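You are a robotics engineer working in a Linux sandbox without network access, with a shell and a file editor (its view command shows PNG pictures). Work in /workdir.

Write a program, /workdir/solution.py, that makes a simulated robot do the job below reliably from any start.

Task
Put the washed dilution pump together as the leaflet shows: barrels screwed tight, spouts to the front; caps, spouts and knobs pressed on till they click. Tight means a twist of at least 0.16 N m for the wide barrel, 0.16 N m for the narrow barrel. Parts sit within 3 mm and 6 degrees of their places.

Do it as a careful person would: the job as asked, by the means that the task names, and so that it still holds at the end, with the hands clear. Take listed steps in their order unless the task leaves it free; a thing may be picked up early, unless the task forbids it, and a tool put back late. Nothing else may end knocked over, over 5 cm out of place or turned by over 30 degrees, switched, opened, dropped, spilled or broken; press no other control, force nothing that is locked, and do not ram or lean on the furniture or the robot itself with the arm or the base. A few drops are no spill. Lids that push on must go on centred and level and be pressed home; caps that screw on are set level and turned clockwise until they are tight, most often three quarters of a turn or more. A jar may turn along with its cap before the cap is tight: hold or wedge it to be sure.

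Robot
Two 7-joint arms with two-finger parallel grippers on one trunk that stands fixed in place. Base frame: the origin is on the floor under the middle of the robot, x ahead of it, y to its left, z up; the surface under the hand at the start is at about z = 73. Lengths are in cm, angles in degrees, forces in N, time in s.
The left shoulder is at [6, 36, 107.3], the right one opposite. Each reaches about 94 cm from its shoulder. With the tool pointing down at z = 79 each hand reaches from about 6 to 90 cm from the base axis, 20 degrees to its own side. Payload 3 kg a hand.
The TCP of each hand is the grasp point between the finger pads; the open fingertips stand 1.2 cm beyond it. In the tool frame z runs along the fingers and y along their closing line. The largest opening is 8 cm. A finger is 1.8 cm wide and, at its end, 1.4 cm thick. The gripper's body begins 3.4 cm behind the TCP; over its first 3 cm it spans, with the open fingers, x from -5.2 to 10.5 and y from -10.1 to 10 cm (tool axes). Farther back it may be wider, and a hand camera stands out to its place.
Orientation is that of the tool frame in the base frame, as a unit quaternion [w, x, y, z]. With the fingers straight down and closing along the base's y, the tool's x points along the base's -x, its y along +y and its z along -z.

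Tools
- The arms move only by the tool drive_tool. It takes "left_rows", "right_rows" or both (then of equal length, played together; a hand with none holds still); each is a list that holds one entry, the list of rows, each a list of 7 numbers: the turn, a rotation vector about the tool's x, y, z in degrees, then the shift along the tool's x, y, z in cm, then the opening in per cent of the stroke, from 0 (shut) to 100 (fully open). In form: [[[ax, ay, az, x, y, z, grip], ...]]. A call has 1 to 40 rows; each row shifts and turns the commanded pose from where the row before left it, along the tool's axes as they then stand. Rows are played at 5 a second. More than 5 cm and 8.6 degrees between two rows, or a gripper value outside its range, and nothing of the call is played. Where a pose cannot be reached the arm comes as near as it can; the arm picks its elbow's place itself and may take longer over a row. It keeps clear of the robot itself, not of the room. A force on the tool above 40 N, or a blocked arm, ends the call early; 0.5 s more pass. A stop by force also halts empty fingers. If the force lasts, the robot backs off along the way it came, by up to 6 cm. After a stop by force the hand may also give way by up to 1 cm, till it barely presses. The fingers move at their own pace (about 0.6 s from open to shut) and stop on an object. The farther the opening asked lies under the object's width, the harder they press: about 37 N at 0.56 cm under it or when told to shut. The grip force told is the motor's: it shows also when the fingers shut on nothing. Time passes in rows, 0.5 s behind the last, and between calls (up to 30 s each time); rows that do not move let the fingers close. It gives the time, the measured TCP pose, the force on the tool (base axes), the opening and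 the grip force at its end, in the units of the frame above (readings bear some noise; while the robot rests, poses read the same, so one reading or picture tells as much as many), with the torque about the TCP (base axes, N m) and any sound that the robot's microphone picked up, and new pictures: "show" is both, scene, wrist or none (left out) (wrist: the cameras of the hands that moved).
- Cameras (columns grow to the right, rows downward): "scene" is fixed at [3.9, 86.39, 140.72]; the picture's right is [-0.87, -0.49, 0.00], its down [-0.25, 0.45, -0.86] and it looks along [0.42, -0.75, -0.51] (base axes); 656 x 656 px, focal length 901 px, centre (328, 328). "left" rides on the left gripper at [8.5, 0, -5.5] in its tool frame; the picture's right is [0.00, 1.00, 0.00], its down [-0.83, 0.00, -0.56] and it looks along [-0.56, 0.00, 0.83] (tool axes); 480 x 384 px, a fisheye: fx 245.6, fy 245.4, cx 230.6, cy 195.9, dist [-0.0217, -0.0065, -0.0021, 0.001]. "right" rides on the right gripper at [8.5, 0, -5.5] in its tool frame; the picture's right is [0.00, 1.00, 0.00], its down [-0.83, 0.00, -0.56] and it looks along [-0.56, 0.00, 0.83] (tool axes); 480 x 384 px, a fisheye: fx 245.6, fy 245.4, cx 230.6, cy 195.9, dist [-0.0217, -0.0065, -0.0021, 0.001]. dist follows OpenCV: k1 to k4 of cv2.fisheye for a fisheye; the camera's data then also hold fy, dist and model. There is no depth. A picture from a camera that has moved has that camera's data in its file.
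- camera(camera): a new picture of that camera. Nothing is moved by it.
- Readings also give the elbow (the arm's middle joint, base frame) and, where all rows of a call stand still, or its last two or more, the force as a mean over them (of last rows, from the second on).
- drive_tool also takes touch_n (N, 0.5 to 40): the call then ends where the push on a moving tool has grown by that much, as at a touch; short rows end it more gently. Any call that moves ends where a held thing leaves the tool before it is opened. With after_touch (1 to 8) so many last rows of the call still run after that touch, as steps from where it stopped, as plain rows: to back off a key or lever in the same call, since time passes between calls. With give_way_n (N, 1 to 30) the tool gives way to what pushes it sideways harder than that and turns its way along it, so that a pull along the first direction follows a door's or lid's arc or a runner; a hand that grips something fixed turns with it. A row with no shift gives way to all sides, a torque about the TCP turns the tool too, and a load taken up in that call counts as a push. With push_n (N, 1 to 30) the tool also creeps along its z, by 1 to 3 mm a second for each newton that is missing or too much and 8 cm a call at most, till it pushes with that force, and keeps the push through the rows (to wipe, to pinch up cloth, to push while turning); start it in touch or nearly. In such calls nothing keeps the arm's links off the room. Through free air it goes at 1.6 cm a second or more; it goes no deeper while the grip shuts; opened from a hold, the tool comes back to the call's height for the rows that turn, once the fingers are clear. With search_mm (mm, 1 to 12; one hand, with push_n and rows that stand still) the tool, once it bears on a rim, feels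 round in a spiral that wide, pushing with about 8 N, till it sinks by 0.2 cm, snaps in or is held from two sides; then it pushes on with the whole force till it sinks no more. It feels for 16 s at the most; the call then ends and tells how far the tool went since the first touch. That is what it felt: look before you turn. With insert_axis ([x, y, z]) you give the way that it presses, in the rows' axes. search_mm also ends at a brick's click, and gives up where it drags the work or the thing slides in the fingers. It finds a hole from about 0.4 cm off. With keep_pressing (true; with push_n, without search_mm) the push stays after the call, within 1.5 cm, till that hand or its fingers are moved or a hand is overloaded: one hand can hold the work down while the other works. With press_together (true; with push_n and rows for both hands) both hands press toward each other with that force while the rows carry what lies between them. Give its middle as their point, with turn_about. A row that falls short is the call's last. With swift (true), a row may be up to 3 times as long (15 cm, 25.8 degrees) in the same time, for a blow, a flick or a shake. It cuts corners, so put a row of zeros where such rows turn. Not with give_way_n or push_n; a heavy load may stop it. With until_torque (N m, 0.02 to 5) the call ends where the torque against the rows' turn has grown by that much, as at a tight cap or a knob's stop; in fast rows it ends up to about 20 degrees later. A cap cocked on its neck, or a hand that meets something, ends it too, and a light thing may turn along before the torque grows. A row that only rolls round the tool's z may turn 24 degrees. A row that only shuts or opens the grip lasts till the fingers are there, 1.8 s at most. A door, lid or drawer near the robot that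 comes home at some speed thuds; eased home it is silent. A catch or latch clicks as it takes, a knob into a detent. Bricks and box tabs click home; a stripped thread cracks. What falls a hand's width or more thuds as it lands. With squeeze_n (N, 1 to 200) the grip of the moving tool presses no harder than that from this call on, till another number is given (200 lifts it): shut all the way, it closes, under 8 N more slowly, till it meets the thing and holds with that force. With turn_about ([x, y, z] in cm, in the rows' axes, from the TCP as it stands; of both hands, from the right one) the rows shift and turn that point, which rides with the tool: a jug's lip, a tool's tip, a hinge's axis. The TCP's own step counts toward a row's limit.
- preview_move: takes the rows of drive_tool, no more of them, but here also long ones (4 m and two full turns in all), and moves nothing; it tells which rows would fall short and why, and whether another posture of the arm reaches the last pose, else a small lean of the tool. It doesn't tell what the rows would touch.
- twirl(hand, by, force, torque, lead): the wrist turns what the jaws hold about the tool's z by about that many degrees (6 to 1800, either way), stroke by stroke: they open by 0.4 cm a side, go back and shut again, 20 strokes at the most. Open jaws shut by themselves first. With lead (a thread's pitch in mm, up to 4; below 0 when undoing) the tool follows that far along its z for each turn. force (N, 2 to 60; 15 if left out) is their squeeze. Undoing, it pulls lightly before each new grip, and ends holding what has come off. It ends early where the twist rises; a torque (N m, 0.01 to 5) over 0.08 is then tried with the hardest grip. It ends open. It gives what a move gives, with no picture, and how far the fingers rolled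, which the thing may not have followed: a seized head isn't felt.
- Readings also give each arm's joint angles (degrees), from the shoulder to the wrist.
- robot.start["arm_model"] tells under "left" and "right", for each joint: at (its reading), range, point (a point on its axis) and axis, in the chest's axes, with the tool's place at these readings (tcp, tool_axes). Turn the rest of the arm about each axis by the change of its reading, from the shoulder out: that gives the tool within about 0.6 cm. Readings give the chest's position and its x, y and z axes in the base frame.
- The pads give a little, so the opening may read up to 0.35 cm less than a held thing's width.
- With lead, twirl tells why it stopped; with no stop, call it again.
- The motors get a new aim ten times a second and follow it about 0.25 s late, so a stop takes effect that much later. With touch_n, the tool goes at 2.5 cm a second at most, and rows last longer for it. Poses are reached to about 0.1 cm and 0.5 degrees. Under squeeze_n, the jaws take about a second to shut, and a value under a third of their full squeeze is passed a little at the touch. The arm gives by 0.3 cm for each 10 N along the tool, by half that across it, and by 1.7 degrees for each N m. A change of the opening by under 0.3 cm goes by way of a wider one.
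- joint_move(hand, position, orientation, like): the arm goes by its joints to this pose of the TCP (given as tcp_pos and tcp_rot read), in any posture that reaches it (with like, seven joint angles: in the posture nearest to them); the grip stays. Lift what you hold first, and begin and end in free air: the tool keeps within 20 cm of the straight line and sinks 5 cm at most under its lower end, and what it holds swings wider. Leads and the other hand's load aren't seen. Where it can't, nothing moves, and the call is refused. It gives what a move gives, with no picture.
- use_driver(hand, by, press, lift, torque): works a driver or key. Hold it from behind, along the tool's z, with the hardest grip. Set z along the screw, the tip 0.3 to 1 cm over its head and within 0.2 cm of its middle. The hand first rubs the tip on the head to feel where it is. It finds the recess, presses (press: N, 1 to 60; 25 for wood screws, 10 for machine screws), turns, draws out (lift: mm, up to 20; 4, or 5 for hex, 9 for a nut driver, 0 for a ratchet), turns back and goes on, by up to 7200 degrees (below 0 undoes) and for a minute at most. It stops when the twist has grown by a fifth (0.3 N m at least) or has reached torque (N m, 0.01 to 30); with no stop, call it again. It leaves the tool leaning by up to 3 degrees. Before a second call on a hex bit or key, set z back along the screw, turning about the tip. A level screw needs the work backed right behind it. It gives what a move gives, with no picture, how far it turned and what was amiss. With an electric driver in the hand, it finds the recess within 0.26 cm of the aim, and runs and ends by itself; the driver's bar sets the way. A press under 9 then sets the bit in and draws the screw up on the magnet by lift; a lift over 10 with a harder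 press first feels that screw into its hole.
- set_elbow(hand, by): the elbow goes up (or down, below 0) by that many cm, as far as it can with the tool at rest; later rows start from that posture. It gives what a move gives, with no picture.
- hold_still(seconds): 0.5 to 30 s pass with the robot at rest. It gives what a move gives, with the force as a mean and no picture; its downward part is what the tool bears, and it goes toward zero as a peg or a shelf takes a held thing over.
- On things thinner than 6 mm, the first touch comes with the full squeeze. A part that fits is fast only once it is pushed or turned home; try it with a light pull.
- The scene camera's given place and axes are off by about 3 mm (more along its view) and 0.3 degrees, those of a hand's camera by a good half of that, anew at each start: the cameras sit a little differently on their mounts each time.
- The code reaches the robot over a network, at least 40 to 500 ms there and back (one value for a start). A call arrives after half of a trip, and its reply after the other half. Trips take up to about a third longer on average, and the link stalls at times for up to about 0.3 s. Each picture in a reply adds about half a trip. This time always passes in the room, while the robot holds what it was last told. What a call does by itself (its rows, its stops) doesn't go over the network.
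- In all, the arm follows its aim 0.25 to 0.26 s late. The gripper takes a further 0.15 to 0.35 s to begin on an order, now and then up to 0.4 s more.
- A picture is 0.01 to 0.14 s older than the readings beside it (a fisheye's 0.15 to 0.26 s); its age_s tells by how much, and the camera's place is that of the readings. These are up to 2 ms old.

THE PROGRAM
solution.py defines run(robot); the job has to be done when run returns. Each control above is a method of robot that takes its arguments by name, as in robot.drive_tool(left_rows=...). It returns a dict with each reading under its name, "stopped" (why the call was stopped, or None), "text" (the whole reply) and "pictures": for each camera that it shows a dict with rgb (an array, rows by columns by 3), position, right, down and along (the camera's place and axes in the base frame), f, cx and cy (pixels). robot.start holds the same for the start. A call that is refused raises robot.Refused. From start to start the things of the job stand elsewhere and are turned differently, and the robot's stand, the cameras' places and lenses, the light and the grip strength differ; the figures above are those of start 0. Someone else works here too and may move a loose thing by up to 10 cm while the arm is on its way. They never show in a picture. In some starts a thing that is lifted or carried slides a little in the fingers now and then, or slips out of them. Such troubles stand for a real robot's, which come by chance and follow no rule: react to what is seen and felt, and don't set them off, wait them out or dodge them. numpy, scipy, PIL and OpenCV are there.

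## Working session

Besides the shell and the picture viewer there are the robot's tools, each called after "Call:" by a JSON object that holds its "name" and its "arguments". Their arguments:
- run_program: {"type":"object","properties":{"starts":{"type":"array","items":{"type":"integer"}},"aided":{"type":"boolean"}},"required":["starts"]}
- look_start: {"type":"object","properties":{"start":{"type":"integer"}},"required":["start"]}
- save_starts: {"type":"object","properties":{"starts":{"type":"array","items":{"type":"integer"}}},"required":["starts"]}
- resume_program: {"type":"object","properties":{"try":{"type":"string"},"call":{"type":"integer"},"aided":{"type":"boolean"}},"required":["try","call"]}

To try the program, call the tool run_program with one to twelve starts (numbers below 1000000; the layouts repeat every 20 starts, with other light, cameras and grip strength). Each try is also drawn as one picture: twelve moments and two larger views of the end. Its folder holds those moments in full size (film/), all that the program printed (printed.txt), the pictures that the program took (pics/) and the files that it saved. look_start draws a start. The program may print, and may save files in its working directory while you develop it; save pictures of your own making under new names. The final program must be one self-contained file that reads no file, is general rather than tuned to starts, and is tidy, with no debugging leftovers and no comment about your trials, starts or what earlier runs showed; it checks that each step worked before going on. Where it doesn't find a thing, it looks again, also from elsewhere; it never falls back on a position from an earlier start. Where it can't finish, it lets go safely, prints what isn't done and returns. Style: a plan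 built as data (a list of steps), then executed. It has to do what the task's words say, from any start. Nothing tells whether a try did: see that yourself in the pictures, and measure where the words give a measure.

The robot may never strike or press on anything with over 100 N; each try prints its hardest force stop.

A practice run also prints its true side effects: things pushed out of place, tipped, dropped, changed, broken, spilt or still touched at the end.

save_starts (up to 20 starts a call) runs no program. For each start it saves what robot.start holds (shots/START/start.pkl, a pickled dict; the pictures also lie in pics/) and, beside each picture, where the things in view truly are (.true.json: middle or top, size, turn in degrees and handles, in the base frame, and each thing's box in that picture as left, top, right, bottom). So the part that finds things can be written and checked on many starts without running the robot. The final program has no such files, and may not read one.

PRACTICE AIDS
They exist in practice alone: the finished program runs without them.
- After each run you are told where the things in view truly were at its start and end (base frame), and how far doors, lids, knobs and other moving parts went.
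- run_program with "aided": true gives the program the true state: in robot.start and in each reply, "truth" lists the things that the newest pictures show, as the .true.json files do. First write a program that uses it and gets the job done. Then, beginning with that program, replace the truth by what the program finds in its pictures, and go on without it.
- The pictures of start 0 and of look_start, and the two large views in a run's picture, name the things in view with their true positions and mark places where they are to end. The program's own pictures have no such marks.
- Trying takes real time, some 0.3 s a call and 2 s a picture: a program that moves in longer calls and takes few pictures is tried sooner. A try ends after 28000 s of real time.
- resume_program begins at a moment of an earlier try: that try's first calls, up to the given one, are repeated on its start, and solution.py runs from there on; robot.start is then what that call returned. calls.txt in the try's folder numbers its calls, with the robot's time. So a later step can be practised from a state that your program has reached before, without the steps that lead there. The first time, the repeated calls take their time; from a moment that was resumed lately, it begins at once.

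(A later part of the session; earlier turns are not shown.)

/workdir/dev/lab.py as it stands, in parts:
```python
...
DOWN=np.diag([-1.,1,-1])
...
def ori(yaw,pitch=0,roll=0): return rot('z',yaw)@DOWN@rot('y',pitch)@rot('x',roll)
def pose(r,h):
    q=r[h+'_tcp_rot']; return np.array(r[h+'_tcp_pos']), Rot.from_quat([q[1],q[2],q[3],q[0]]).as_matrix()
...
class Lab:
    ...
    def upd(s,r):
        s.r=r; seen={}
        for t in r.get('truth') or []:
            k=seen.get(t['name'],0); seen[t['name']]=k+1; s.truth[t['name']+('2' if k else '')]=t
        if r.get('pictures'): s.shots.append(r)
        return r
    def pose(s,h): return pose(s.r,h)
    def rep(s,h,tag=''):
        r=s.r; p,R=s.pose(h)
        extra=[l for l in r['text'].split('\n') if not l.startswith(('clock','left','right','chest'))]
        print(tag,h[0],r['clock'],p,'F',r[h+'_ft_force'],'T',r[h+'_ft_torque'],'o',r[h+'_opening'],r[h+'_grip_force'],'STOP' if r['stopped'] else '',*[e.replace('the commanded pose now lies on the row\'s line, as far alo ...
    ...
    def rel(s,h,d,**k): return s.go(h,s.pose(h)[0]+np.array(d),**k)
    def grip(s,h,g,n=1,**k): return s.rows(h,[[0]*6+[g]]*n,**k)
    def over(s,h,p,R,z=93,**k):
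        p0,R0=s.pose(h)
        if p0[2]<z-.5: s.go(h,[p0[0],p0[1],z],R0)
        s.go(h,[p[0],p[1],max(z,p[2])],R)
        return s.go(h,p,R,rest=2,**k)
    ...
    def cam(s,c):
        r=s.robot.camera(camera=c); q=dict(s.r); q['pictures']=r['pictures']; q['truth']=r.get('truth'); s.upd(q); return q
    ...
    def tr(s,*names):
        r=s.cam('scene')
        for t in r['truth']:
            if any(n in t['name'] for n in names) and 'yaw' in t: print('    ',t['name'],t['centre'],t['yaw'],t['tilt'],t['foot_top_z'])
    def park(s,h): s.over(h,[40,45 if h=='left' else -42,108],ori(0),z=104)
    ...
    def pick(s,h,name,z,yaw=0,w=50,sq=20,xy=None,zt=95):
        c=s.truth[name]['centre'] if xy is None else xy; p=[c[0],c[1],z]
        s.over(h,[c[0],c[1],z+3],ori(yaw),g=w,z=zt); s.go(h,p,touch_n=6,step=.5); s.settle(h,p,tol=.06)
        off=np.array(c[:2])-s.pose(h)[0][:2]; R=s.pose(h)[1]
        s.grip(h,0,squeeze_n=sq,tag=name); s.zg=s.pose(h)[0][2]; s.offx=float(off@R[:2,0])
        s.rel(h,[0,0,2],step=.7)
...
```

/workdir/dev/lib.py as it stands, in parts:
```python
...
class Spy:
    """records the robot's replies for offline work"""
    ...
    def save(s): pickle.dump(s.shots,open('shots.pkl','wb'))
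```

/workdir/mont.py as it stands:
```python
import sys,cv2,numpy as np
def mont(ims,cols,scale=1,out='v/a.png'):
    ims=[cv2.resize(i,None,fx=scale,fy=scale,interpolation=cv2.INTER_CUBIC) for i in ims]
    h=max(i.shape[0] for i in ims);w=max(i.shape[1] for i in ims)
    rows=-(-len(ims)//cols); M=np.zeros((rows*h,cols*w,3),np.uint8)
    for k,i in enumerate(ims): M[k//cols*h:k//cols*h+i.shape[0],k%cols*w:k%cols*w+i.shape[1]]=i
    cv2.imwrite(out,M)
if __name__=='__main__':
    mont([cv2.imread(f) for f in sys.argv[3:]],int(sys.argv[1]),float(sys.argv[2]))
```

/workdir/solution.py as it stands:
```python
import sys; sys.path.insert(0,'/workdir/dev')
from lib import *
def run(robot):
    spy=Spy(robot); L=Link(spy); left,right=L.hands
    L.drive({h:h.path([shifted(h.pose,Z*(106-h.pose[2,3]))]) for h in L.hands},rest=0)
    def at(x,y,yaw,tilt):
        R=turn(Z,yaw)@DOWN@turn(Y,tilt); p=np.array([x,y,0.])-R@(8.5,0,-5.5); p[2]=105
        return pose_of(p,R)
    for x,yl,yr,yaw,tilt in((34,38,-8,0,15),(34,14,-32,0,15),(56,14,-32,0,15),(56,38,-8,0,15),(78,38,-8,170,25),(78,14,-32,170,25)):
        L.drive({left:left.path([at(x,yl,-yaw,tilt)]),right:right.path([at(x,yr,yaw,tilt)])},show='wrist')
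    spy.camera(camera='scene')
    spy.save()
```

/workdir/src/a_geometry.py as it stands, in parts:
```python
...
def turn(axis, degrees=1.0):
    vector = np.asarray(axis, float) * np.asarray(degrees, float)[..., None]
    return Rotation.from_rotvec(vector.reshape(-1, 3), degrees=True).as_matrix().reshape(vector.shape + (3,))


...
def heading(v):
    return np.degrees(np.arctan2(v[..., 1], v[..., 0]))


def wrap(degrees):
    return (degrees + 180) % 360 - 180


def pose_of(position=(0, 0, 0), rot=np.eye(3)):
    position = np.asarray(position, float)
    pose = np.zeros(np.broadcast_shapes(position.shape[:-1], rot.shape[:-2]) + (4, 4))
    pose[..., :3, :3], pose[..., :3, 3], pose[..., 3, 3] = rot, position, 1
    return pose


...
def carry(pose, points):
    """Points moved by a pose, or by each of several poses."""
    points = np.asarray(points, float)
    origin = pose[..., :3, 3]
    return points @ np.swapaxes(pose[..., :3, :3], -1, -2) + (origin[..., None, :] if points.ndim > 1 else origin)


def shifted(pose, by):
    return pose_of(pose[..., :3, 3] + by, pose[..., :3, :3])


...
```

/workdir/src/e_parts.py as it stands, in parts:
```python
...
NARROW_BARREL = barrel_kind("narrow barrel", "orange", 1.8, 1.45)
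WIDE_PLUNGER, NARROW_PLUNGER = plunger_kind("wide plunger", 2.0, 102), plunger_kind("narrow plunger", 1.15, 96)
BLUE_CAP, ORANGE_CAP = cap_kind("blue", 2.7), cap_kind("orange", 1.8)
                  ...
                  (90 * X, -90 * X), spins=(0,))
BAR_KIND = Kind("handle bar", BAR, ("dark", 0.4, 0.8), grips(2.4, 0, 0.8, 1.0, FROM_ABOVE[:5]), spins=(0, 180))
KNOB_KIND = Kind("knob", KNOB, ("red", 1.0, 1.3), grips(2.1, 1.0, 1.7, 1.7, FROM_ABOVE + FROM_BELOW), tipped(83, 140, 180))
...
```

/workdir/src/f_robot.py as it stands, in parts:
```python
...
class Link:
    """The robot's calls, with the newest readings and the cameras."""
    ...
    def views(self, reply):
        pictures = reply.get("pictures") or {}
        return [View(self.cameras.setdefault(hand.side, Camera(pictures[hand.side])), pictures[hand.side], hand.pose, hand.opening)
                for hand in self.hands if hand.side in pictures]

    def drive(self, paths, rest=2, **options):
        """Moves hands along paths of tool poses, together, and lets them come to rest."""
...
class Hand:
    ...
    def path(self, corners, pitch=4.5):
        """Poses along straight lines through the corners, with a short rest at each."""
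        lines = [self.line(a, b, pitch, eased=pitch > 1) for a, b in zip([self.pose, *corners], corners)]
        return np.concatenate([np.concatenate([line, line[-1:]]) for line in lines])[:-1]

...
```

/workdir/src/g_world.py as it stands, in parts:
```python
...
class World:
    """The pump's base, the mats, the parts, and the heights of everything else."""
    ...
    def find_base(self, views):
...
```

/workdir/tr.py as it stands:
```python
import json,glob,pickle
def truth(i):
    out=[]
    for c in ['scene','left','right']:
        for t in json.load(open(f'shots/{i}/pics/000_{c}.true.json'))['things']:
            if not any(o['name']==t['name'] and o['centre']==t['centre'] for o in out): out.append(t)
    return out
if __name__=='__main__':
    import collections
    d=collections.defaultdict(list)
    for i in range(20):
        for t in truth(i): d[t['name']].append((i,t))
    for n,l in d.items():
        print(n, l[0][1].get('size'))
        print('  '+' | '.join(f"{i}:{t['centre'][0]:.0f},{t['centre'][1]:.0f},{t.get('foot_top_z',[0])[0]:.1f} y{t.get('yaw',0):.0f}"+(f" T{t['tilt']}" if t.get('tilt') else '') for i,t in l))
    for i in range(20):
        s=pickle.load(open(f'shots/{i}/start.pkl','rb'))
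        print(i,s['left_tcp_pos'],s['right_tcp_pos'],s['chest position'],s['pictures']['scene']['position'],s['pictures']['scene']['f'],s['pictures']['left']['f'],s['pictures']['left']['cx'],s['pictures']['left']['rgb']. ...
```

View /workdir/v/a.png

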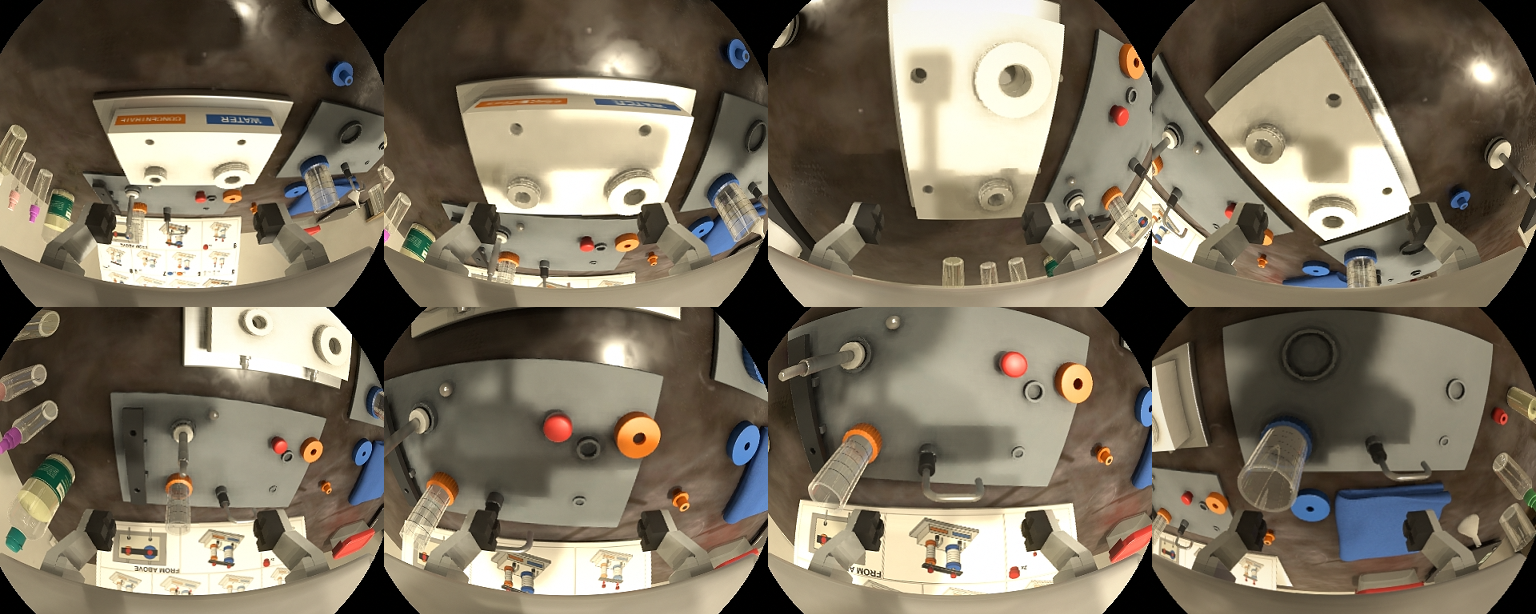

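```bash
cd /workdir; cat runs/007_start0/solution.py; cut -c1-230 runs/007_start0/log.txt | tail -50; python3 -c "
from tr import truth
for i in (5,7,9,11,12):
    print(i,[(t['name'][:9],t['centre'][0],t['centre'][1],t.get('yaw')) for t in truth(i)])
"
```

```text
import sys; sys.path.insert(0,'/workdir/dev')
from lab import *
sys.stdout=open('log.txt','w',buffering=1)
W=np.array([54.63,-2.46]); N=np.array([54.59,-11.64])
def run(robot):
    L=Lab(robot)
    L.park('right'); h='left'
    L.pick(h,'large valve ball',74.35,yaw=90,w=45); L.to(h,W,80.2,0); L.grip(h,40,tag='rel'); L.rel(h,[0,0,6],show='wrist'); L.park(h); L.tr('ball')
    h='right'
    L.pick(h,'small valve ball',75.15,yaw=-57,w=35); L.to(h,N,80.2,0); L.grip(h,30,tag='rel'); L.rel(h,[0,0,6],show='wrist'); L.park(h); L.tr('ball')
    h='left'
    for name,c in (('blue valve cage',W),('orange valve cage',N)):
        L.pick(h,name,75.9,w=45,yaw=0); L.to(h,c,L.zg+5.8+.3,0)
        L.rel(h,[0,0,-2],step=.2,touch_n=3,tag='down')
        L.grip(h,0,n=3,push_n=8,search_mm=4,tag='search'); L.grip(h,35,tag='rel'); L.rel(h,[0,0,6],show='wrist')
    L.park(h); L.tr('cage','ball')
    for h,name,c,w in (('left','wide barrel',W,85),('right','narrow barrel',N,60)):
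        L.pick(h,name,81.5,w=w,yaw=0 if h=='left' else -90,zt=97); L.to(h,c,L.zg+5+1,0,zt=98)
        L.rel(h,[0,0,-3],step=.2,touch_n=3,tag='down')
        L.grip(h,0,n=3,push_n=5,tag='push',show='wrist')
        for k in range(3):
            L.upd(robot.twirl(hand=h,by=720,force=30,torque=.25,lead=2)); L.rep(h,'twirl'); L.g[h]=L.r[h+'_opening']/8*100
            L.tr('barrel')
            if L.r['stopped'] or 'twist' in L.r['text']: break
        L.grip(h,w); L.rel(h,[0,0,6],show='wrist'); L.park(h)
    L.tr('barrel','cage','ball')
    L.save()
     small valve ball [65.4, -14.4, 74.4] 41.0 0 [73.8, 75.0]
   settle 2 [-0.01  0.03 -0.04]
blue valve cage l 99.6 [41.29  9.03 75.87] F [0.0, 0.0, -0.2] T [0.01, -0.03, 0.01] o 1.22 19.8 
   settle 6 [-0.02  0.02  0.01]
down l 116.1 [54.57 -2.49 81.22] F [0.5, -0.3, -0.2] T [-0.06, 0.0, 0.02] o 1.21 19.5 STOP stopped in row 6 (left hand): touch; 
search l 123.1 [54.68 -2.46 80.79] F [-0.7, -0.3, -0.3] T [-0.01, 0.05, 0.02] o 1.22 20.4 STOP the left tool went since the first touch: [0.1, 0.02, -0.06] stopped in row 3 (left hand): it sank and bears again, or is held from two
rel l 124.5 [54.68 -2.46 80.78] F [0.3, 0.4, 0.7] T [0.02, -0.02, -0.01] o 2.8 0.0 
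  off [ 0.02  0.39 -0.12] [ 0.23 -0.23  0.11]
   settle 1 [ 0.05  0.02 -0.03]
orange valve cage l 137.4 [77.55  8.51 75.87] F [0.1, 0.2, -0.3] T [-0.01, -0.02, 0.0] o 1.24 17.4 
   settle 6 [0.06 0.03 0.  ]
down l 154.2 [ 54.7  -11.6   81.93] F [-0.6, -0.3, -0.4] T [0.02, 0.01, 0.01] o 1.24 17.5 STOP stopped in row 2 (left hand): touch; 
search l 157.3 [ 54.63 -11.59  80.87] F [-0.3, 0.1, 0.1] T [-0.02, -0.05, -0.01] o 1.24 18.1 STOP the left tool went since the first touch: [-0.06, 0.04, -1.02] stopped in row 3 (left hand): it sank and bears again, or is held fro
rel l 158.5 [ 54.63 -11.6   80.87] F [-0.2, 0.0, 0.3] T [-0.02, 0.03, -0.03] o 2.82 0.2 
     blue valve cage [54.6, -2.5, 79.4] 42.0 0 [78.0, 80.7]
     small valve ball [65.4, -14.4, 74.4] 41.0 0 [73.8, 75.0]
     orange valve cage [54.6, -11.6, 79.4] -33.0 0 [78.0, 80.7]
   settle 1 [-0.02  0.02 -0.06]
wide barrel l 181.0 [59.49 14.82 81.45] F [0.3, -0.9, 0.6] T [-0.04, 0.01, 0.02] o 4.83 17.6 
   settle 6 [0.06 0.02 0.01]
down l 197.1 [54.73 -2.44 86.84] F [-0.1, 0.1, 0.1] T [0.0, 0.04, -0.02] o 4.83 17.3 STOP stopped in row 6 (left hand): touch; 
push l 198.4 [54.61 -2.51 86.56] F [-3.0, -0.9, 5.5] T [0.06, 0.03, 0.01] o 4.83 17.9 
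twirl l 242.5 [54.54 -2.5  86.09] F [-0.4, 0.1, 0.3] T [0.0, 0.01, -0.01] o 7.3 0.0  fingers rolled: 720.0 strokes: 5
     wide barrel [54.6, -2.5, 82.6] -106.0 0 [78.3, 86.8]
     blue barrel cap [70.0, 16.5, 73.6] -97.0 0 [73.0, 74.3]
     narrow barrel [76.2, -18.6, 78.0] 176.0 0 [73.8, 82.3]
     orange barrel cap [69.8, 1.2, 74.4] 45.0 0 [73.8, 75.1]
twirl l 281.8 [54.63 -2.47 85.81] F [-0.2, 0.5, -0.1] T [-0.05, 0.02, -0.02] o 7.23 0.0 STOP fingers rolled: 341.0 strokes: 4 stopped: the twist at the wrist rose to the torque asked for
     wide barrel [54.6, -2.5, 82.3] -98.0 0 [78.0, 86.5]
     blue barrel cap [70.0, 16.5, 73.6] -97.0 0 [73.0, 74.3]
     narrow barrel [76.2, -18.6, 78.0] 176.0 0 [73.8, 82.3]
     orange barrel cap [69.8, 1.2, 74.4] 45.0 0 [73.8, 75.1]
   settle 1 [ 0.01 -0.01 -0.01]
narrow barrel r 303.6 [ 76.21 -18.61  81.49] F [0.1, 0.1, 0.1] T [-0.01, 0.03, -0.01] o 2.9 17.7 
   settle 4 [0.02 0.03 0.01]
down r 320.8 [ 54.5  -11.76  84.53] F [0.3, -0.1, -0.3] T [0.02, -0.05, 0.03] o 0.0 29.1 
push r 322.1 [ 54.51 -11.74  83.93] F [0.1, -0.1, -0.3] T [0.01, 0.0, -0.03] o 0.0 28.3 
twirl r 324.6 [ 54.51 -11.74  83.95] F [-1.0, 0.8, -0.1] T [-0.02, -0.01, 0.02] o 0.0 28.8 STOP fingers rolled: 0.0 strokes: 0 stopped: the jaws are shut, and hold nothing
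     wide barrel [54.6, -2.5, 82.3] -98.0 0 [78.0, 86.5]
     blue barrel cap [70.0, 16.5, 73.6] -97.0 0 [73.0, 74.3]
     narrow barrel [76.3, -18.5, 78.0] -171.0 0 [73.8, 82.3]
     orange barrel cap [69.8, 1.2, 74.4] 45.0 0 [73.8, 75.1]
  off [-0.03  0.44 -0.02] [ 0.11  0.   -0.11]
     blue valve cage [54.6, -2.5, 79.4] 42.0 0 [78.0, 80.7]
     small valve ball [65.4, -14.4, 74.4] 41.0 0 [73.8, 75.0]
     orange valve cage [54.6, -11.5, 79.4] -33.0 0 [78.0, 80.7]
     wide barrel [54.6, -2.5, 82.3] -98.0 0 [78.0, 86.5]
     blue barrel cap [70.0, 16.5, 73.6] -97.0 0 [73.0, 74.3]
     narrow barrel [76.3, -18.5, 78.0] -171.0 0 [73.8, 82.3]
     orange barrel cap [69.8, 1.2, 74.4] 45.0 0 [73.8, 75.1]
5 [('large val', 43.4, 11.6, -93.0), ('blue valv', 28.9, 31.1, -89.0), ('wide plun', 70.7, 11.9, -137.0), ('small val', 65.7, -13.6, -114.0), ('orange va', 71.2, 1.3, 57.0), ('narrow pl', 66.5, -18.8, 177.0), ('handle ba', 70.8, -25.0, 177.0), ('wide barr', 59.6, 13.0, 146.0), ('blue barr', 48.6, 28.4, 171.0), ('spout', 60.0, 26.3, 180.0), ('red knob', 51.8, 11.8, -60.0), ('narrow ba', 75.0, -19.2, 177.0), ('orange ba', 79.3, 6.3, 123.0), ('spout', 76.4, -10.7, 177.0), ('red knob', 72.4, -3.6, 118.0), ('white spr', 51.2, -35.5, None)]
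7 [('large val', 46.7, 12.8, -112.0), ('blue valv', 31.5, 16.1, -177.0), ('wide plun', 61.7, 27.4, -178.0), ('small val', 68.9, -21.9, -111.0), ('orange va', 73.2, -13.8, -40.0), ('narrow pl', 73.0, -23.8, 180.0), ('handle ba', 77.5, -29.8, 180.0), ('wide barr', 66.7, 4.3, 160.0), ('blue barr', 44.5, 34.5, 151.0), ('spout', 65.0, 21.3, 180.0), ('red knob', 66.0, 15.7, 157.0), ('narrow ba', 81.5, -23.8, 180.0), ('orange ba', 75.0, 0.1, -155.0), ('spout', 82.5, -15.2, 180.0), ('red knob', 80.7, -7.2, -91.0), ('white spr', 56.2, -40.5, None)]
9 [('large val', 52.1, 9.3, 67.0), ('blue valv', 54.6, 28.9, 64.0), ('wide plun', 63.7, 35.4, 1.0), ('small val', 63.7, -17.3, 116.0), ('orange va', 66.2, 2.8, -34.0), ('narrow pl', 67.5, -17.9, 179.0), ('handle ba', 71.9, -24.0, 179.0), ('wide barr', 60.7, 13.8, -73.0), ('blue barr', 79.0, 11.6, 125.0), ('spout', 60.0, 26.3, 180.0), ('red knob', 63.8, 30.5, 177.0), ('narrow ba', 76.0, -18.0, 179.0), ('orange ba', 71.9, -10.9, 3.0), ('spout', 77.2, -9.5, 179.0), ('red knob', 39.7, 0.3, -47.0), ('white spr', 51.2, -35.5, None)]
11 [('large val', 50.2, 9.8, -13.0), ('blue valv', 56.3, 34.4, 140.0), ('wide plun', 73.3, 16.5, -132.0), ('small val', 82.5, -2.0, -145.0), ('orange va', 63.1, 3.3, 170.0), ('narrow pl', 68.0, -18.8, 180.0), ('handle ba', 72.5, -24.8, 180.0), ('wide barr', 62.5, 12.9, -43.0), ('blue barr', 38.8, 30.5, 10.0), ('spout', 61.0, 25.0, 178.0), ('red knob', 38.0, 0.8, 66.0), ('narrow ba', 76.5, -18.8, 180.0), ('orange ba', 71.9, 0.7, 106.0), ('spout', 77.5, -10.2, 180.0), ('red knob', 81.4, 5.4, 36.0), ('green spr', 63.0, 47.0, None)]
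12 [('large val', 37.6, 23.3, 150.0), ('blue valv', 52.0, 27.0, -117.0), ('wide plun', 33.8, 39.4, -139.0), ('small val', 71.8, -18.6, -131.0), ('orange va', 55.9, -28.3, 33.0), ('narrow pl', 67.1, -17.5, 177.0), ('handle ba', 71.2, -23.8, 177.0), ('wide barr', 63.6, 10.5, 173.0), ('blue barr', 76.6, 16.8, 179.0), ('spout', 60.7, 25.2, -177.0), ('red knob', 31.2, 13.9, 35.0), ('narrow ba', 76.8, -16.4, 121.0), ('orange ba', 75.6, 2.3, 101.0), ('spout', 77.1, -9.5, 177.0), ('red knob', 76.4, -30.8, 65.0), ('pink spra', 58.2, -38.2, None)]
```

```bash
cd /workdir; cat > solution.py <<'EOF'
import sys; sys.path.insert(0,'/workdir/dev')
from lib import *
import lab
from lab import Lab, ori
sys.stdout=open('log.txt','w',buffering=1)
def run(robot):
    spy=Spy(robot); K=Link(spy); left,right=K.hands
    K.drive({h:h.path([shifted(h.pose,Z*(106-h.pose[2,3]))]) for h in K.hands},rest=0)
    def at(x,y,yaw,tilt):
        R=turn(Z,yaw)@DOWN@turn(Y,tilt); p=np.array([x,y,0.])-R@(8.5,0,-5.5); p[2]=105
        return pose_of(p,R)
    vs=[]
    for x,yl,yr,yaw,tilt in((34,38,-8,0,15),(34,14,-32,0,15),(56,14,-32,0,15),(56,38,-8,0,15),(78,38,-8,170,25),(78,14,-32,170,25)):
        vs+=K.views(K.drive({left:left.path([at(x,yl,-yaw,tilt)]),right:right.path([at(x,yr,yaw,tilt)])},show='wrist'))
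    K.drive({left:left.path([pose_of((40,40,108),DOWN)]),right:right.path([pose_of((40,-36,108),DOWN)])})
    Wd=World([]); Wd.find_base(vs); B=Wd.base; print(B)
    L=Lab(spy); L.shots=spy.shots; L.upd(dict(spy.last))
    for n,t in spy.truth.items(): L.truth[n]=t
    L.truth={}
    for t in robot.start['truth']: L.truth[t['name']+('2' if t['name'] in L.truth else '')]=t
    T0=dict(L.truth); print({n:t['centre'] for n,t in T0.items()})
    W=carry(B,(1.7,4.5,0))[:2]; N=carry(B,(1.7,-4.5,0))[:2]; byaw=heading(B[:3,0])
    cur=[None]
    def hand(xy):
        h='left' if xy[1]>-6 else 'right'
        if cur[0] not in (None,h): L.over(cur[0],[40,40 if cur[0]=='left' else -36,108],ori(0),z=104)
        cur[0]=h; return h
    def get(name,up,w,yaw=0,xy=None):
        t=T0[name]; xy=t['centre'][:2] if xy is None else xy; h=hand(xy); L.foot=t['foot_top_z'][0]
        L.pick(h,name,L.foot+up,yaw=yaw,w=w,sq=200,xy=xy,zt=102); L.up=L.zg-L.foot; return h
    def to(h,c,foot,yaw=0): L.to(h,c,73+foot+L.up,yaw,zt=102)
    def foot(h): print('     foot',round(L.pose(h)[0][2]-L.up-73,2))
    def off(h,w): L.grip(h,w,tag='rel'); L.rel(h,[0,0,6],show='wrist')
    def ramped(h,forces):
        for f in forces:
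            L.grip(h,0,n=6,push_n=f,tag=f'push {f}'); foot(h)
    for name,c,up,yaw in(('large valve ball',W,1.35,0),('small valve ball',N,1.05,0)):
        h=get(name,up,45,yaw); to(h,c,6.05); off(h,40)
    for name,c in (('blue valve cage',W),('orange valve cage',N)):
        h=get(name,3.05,45); to(h,c,6.5); L.rel(h,[0,0,-2],step=.2,touch_n=3,tag='down')
        L.grip(h,0,n=3,push_n=8,search_mm=4,tag='search'); foot(h); off(h,35)
    L.tr('cage','ball')
    for name,c,w,yaw in (('wide barrel',W,85,0),('narrow barrel',N,60,-90)):
        h=get(name,7.5,w,yaw); to(h,c,8); L.rel(h,[0,0,-3],step=.2,touch_n=3,tag='down'); foot(h)
        L.grip(h,0,n=3,push_n=5,tag='push',show='wrist'); foot(h)
        for k in range(3):
            L.upd(spy.twirl(hand=h,by=900,force=30,torque=.25,lead=3)); L.rep(h,'twirl'); L.g[h]=L.r[h+'_opening']/8*100; foot(h)
            if L.r['stopped'] or 'twist' in L.r['text']: break
        off(h,w)
    L.tr('barrel')
    for name,c,yaw in (('wide plunger',W,0),('narrow plunger',N,-90)):
        h=get(name,7.35,35,yaw); to(h,c,14); L.cam(h); L.rel(h,[0,0,-3],step=.2,touch_n=3,tag='down'); foot(h)
        L.rel(h,[0,0,-6],step=.3,touch_n=10,tag='down10'); foot(h)
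        ramped(h,[10,15]); off(h,35)
    L.tr('plunger')
    for name,c,w in (('blue barrel cap',W,90),('orange barrel cap',N,65)):
        h=get(name,1.3,w); to(h,c,17.5); L.cam(h); L.rel(h,[0,0,-5],step=.2,touch_n=3,tag='down'); foot(h)
        L.grip(h,0,n=3,push_n=8,search_mm=3,tag='search'); foot(h)
        ramped(h,[6,12,18,24,30]); off(h,w)
    L.tr('cap','plunger')
    for name in ('spout','spout2'):
        t=T0[name]; R=turn(Z,t['yaw']-90); P=pose_of(np.array(t['centre'])-R@SPOUT.middle,R); P[2,3]=t['foot_top_z'][0]
        g=carry(P,(2,0,0))[:2]; side=1 if t['centre'][1]>5 else -1
        t['foot_top_z'][0]=73.9
        g=carry(P,(.3,0,0))[:2]
        y=wrap(t['yaw']-90+180); h=get(name,5.6,35,y,g); L.rel(h,[0,0,4],show='wrist')
        to(h,carry(B,(-4.0,4.5*side,0))[:2],5.5,byaw); L.cam(h); L.rel(h,[0,0,-2],step=.2,touch_n=3,tag='down'); foot(h)
        L.grip(h,0,n=3,push_n=8,search_mm=5,tag='search'); foot(h)
        ramped(h,[6,12,18,24,30]); off(h,35)
    L.tr('spout')
    t=T0['handle bar']; h=get('handle bar',1.0,48,wrap(t['yaw']+180)); to(h,(W+N)/2,17.5,byaw-90); L.cam(h)
    L.rel(h,[0,0,-3],step=.2,touch_n=3,tag='down'); foot(h); L.grip(h,0,n=3,push_n=8,search_mm=4,tag='search'); foot(h); off(h,48)
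    L.tr('bar','plunger')
    for name in ('red knob','red knob2'):
        h=get(name,1.7,45); to(h,W if name=='red knob' else N,17.5,byaw); L.cam(h); L.rel(h,[0,0,-3],step=.2,touch_n=3,tag='down'); foot(h)
        L.grip(h,0,n=3,push_n=8,search_mm=3,tag='search'); foot(h)
        ramped(h,[6,12,18,24,30]); off(h,45)
    L.over(h,[40,40 if h=='left' else -36,108],ori(0),z=104)
    L.tr('')
    spy.save()
EOF
```

```text
(no output)
```

Call:
{"name": "run_program", "arguments": {"starts": [5,9], "aided": true}}

```text
start 5: the program ran to its end; ended at 926 s after 388 calls; force stops 11, the hardest at 78 N; side effects: none; picture: runs/011_start5/film.png
truly, at the start (base frame, cm): large valve ball middle [43.4, 11.6, 73.9], turned -93.0 degrees; blue valve cage middle [28.9, 31.1, 74.3], turned -89.0 degrees; wide plunger middle [70.7, 11.9, 77.7], turned -137.0 degrees; small valve ball middle [65.7, -13.6, 74.4], turned -114.0 degrees; orange valve cage middle [71.2, 1.3, 75.1], turned 57.0 degrees; narrow plunger middle [66.5, -18.8, 78.5], turned 177.0 degrees; handle bar middle [70.8, -25.0, 75.2], turned 177.0 degrees; wide barrel middle [59.6, 13.0, 78.0], turned 146.0 degrees; blue barrel cap middle [48.6, 28.4, 74.4], turned 171.0 degrees; spout middle [60.0, 26.3, 77.2], turned 180.0 degrees; red knob middle [51.8, 11.8, 74.7], turned -60.0 degrees; narrow barrel middle [75.0, -19.2, 78.0], turned 177.0 degrees; orange barrel cap middle [79.3, 6.3, 73.6], turned 123.0 degrees; spout middle [76.4, -10.7, 77.2], turned 177.0 degrees; red knob middle [72.4, -3.6, 74.7], turned 118.0 degrees; white spray button middle [51.2, -35.5, 83.9], slid to -0.0 (shut 0.0, open 0.5)
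truly, at the end (base frame, cm): blue valve cage middle [28.9, 31.1, 74.3], turned -89.0 degrees; wide plunger middle [55.3, 1.0, 83.9], turned -128.0 degrees; small valve ball middle [65.7, -13.6, 74.4], turned -114.0 degrees; orange valve cage middle [55.6, -8.0, 79.4], turned 54.0 degrees; narrow plunger middle [54.6, -11.5, 82.7], turned -86.0 degrees; handle bar middle [54.2, -7.0, 86.9], turned 96.0 degrees; wide barrel middle [55.3, 1.0, 82.3], turned 133.0 degrees; blue barrel cap middle [55.3, -4.2, 80.4], turned -177.0 degrees; spout middle [38.7, 3.4, 73.5], turned 45.0 degrees; red knob middle [50.7, -7.7, 78.9], turned -127.0 degrees; narrow barrel middle [55.6, -8.0, 82.3], turned -89.0 degrees; orange barrel cap middle [54.6, -11.6, 79.4], turned 103.0 degrees; spout middle [48.1, -15.9, 74.0], turned -124.0 degrees; red knob middle [54.3, -11.2, 88.3], turned 116.0 degrees; white spray button middle [51.2, -35.5, 83.9], slid to -0.0 (shut 0.0, open 0.5); white spray head middle [51.2, -35.5, 80.7], turned 70.0 degrees
truly, parts that move: white spray button slides from 0 (shut) to 5 (open) mm: -0 at the start, -0 to -0 on the way, -0 at the end; blue spray button slides from 0 (shut) to 5 (open) mm: -0 at the start, -0 to -0 on the way, -0 at the end; flip lid of the solution bottle turns from 0 (shut) to 150 (open) degrees: -0 at the start, -0 to -0 on the way, -0 at the end; green spray button slides from 0 (shut) to 5 (open) mm: -0 at the start, -0 to -0 on the way, -0 at the end

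start 9: the program ran to its end; ended at 815 s after 365 calls; force stops 7, the hardest at 61 N; side effects: none; picture: runs/011_start9/film.png
truly, at the start (base frame, cm): large valve ball middle [52.1, 9.3, 74.7], turned 67.0 degrees; blue valve cage middle [54.6, 28.9, 75.1], turned 64.0 degrees; wide plunger middle [63.7, 35.4, 78.5], turned 1.0 degrees; small valve ball middle [63.7, -17.3, 74.4], turned 116.0 degrees; orange valve cage middle [66.2, 2.8, 75.1], turned -34.0 degrees; narrow plunger middle [67.5, -17.9, 78.5], turned 179.0 degrees; handle bar middle [71.9, -24.0, 75.2], turned 179.0 degrees; wide barrel middle [60.7, 13.8, 78.0], turned -73.0 degrees; blue barrel cap middle [79.0, 11.6, 73.6], turned 125.0 degrees; spout middle [60.0, 26.3, 77.2], turned 180.0 degrees; red knob middle [63.8, 30.5, 74.7], turned 177.0 degrees; narrow barrel middle [76.0, -18.0, 78.0], turned 179.0 degrees; orange barrel cap middle [71.9, -10.9, 74.4], turned 3.0 degrees; spout middle [77.2, -9.5, 77.2], turned 179.0 degrees; red knob middle [39.7, 0.3, 73.9], turned -47.0 degrees; white spray button middle [51.2, -35.5, 83.9], slid to -0.0 (shut 0.0, open 0.5)
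truly, at the end (base frame, cm): blue valve cage middle [54.6, -2.5, 79.3], turned 65.0 degrees; wide plunger middle [54.6, -2.6, 85.4], turned 2.0 degrees; small valve ball middle [63.7, -17.4, 74.4], turned 116.0 degrees; orange valve cage middle [54.6, -11.5, 79.3], turned -33.0 degrees; narrow plunger middle [54.6, -11.5, 85.4], turned -69.0 degrees; handle bar middle [54.6, -7.0, 88.6], turned 90.0 degrees; wide barrel middle [54.6, -2.5, 82.3], turned -84.0 degrees; blue barrel cap middle [54.6, -2.6, 86.4], turned 122.0 degrees; spout middle [47.2, -2.7, 80.2], turned -86.0 degrees; red knob middle [54.6, -2.6, 90.0], turned -179.0 degrees; narrow barrel middle [54.6, -11.5, 82.3], turned -90.0 degrees; orange barrel cap middle [54.5, -11.4, 86.4], turned -2.0 degrees; spout middle [47.2, -11.5, 80.1], turned -90.0 degrees; red knob middle [54.6, -11.4, 90.0], turned -46.0 degrees; white spray button middle [51.2, -35.5, 83.9], slid to -0.0 (shut 0.0, open 0.5); blue spray button middle [52.0, 45.0, 83.7], slid to -0.0 (shut 0.0, open 0.5)
truly, parts that move: white spray button slides from 0 (shut) to 5 (open) mm: -0 at the start, -0 to -0 on the way, -0 at the end; blue spray button slides from 0 (shut) to 5 (open) mm: -0 at the start, -0 to -0 on the way, -0 at the end; flip lid of the solution bottle turns from 0 (shut) to 150 (open) degrees: -0 at the start, -0 to -0 on the way, -0 at the end; green spray button slides from 0 (shut) to 5 (open) mm: -0 at the start, -0 to -0 on the way, -0 at the end; purple spray button slides from 0 (shut) to 5 (open) mm: -0 at the start, -0 to -0 on the way, -0 at the end; pink spray button slides from 0 (shut) to 5 (open) mm: -0 at the start, -0 to -0 on the way, -0 at the end
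```

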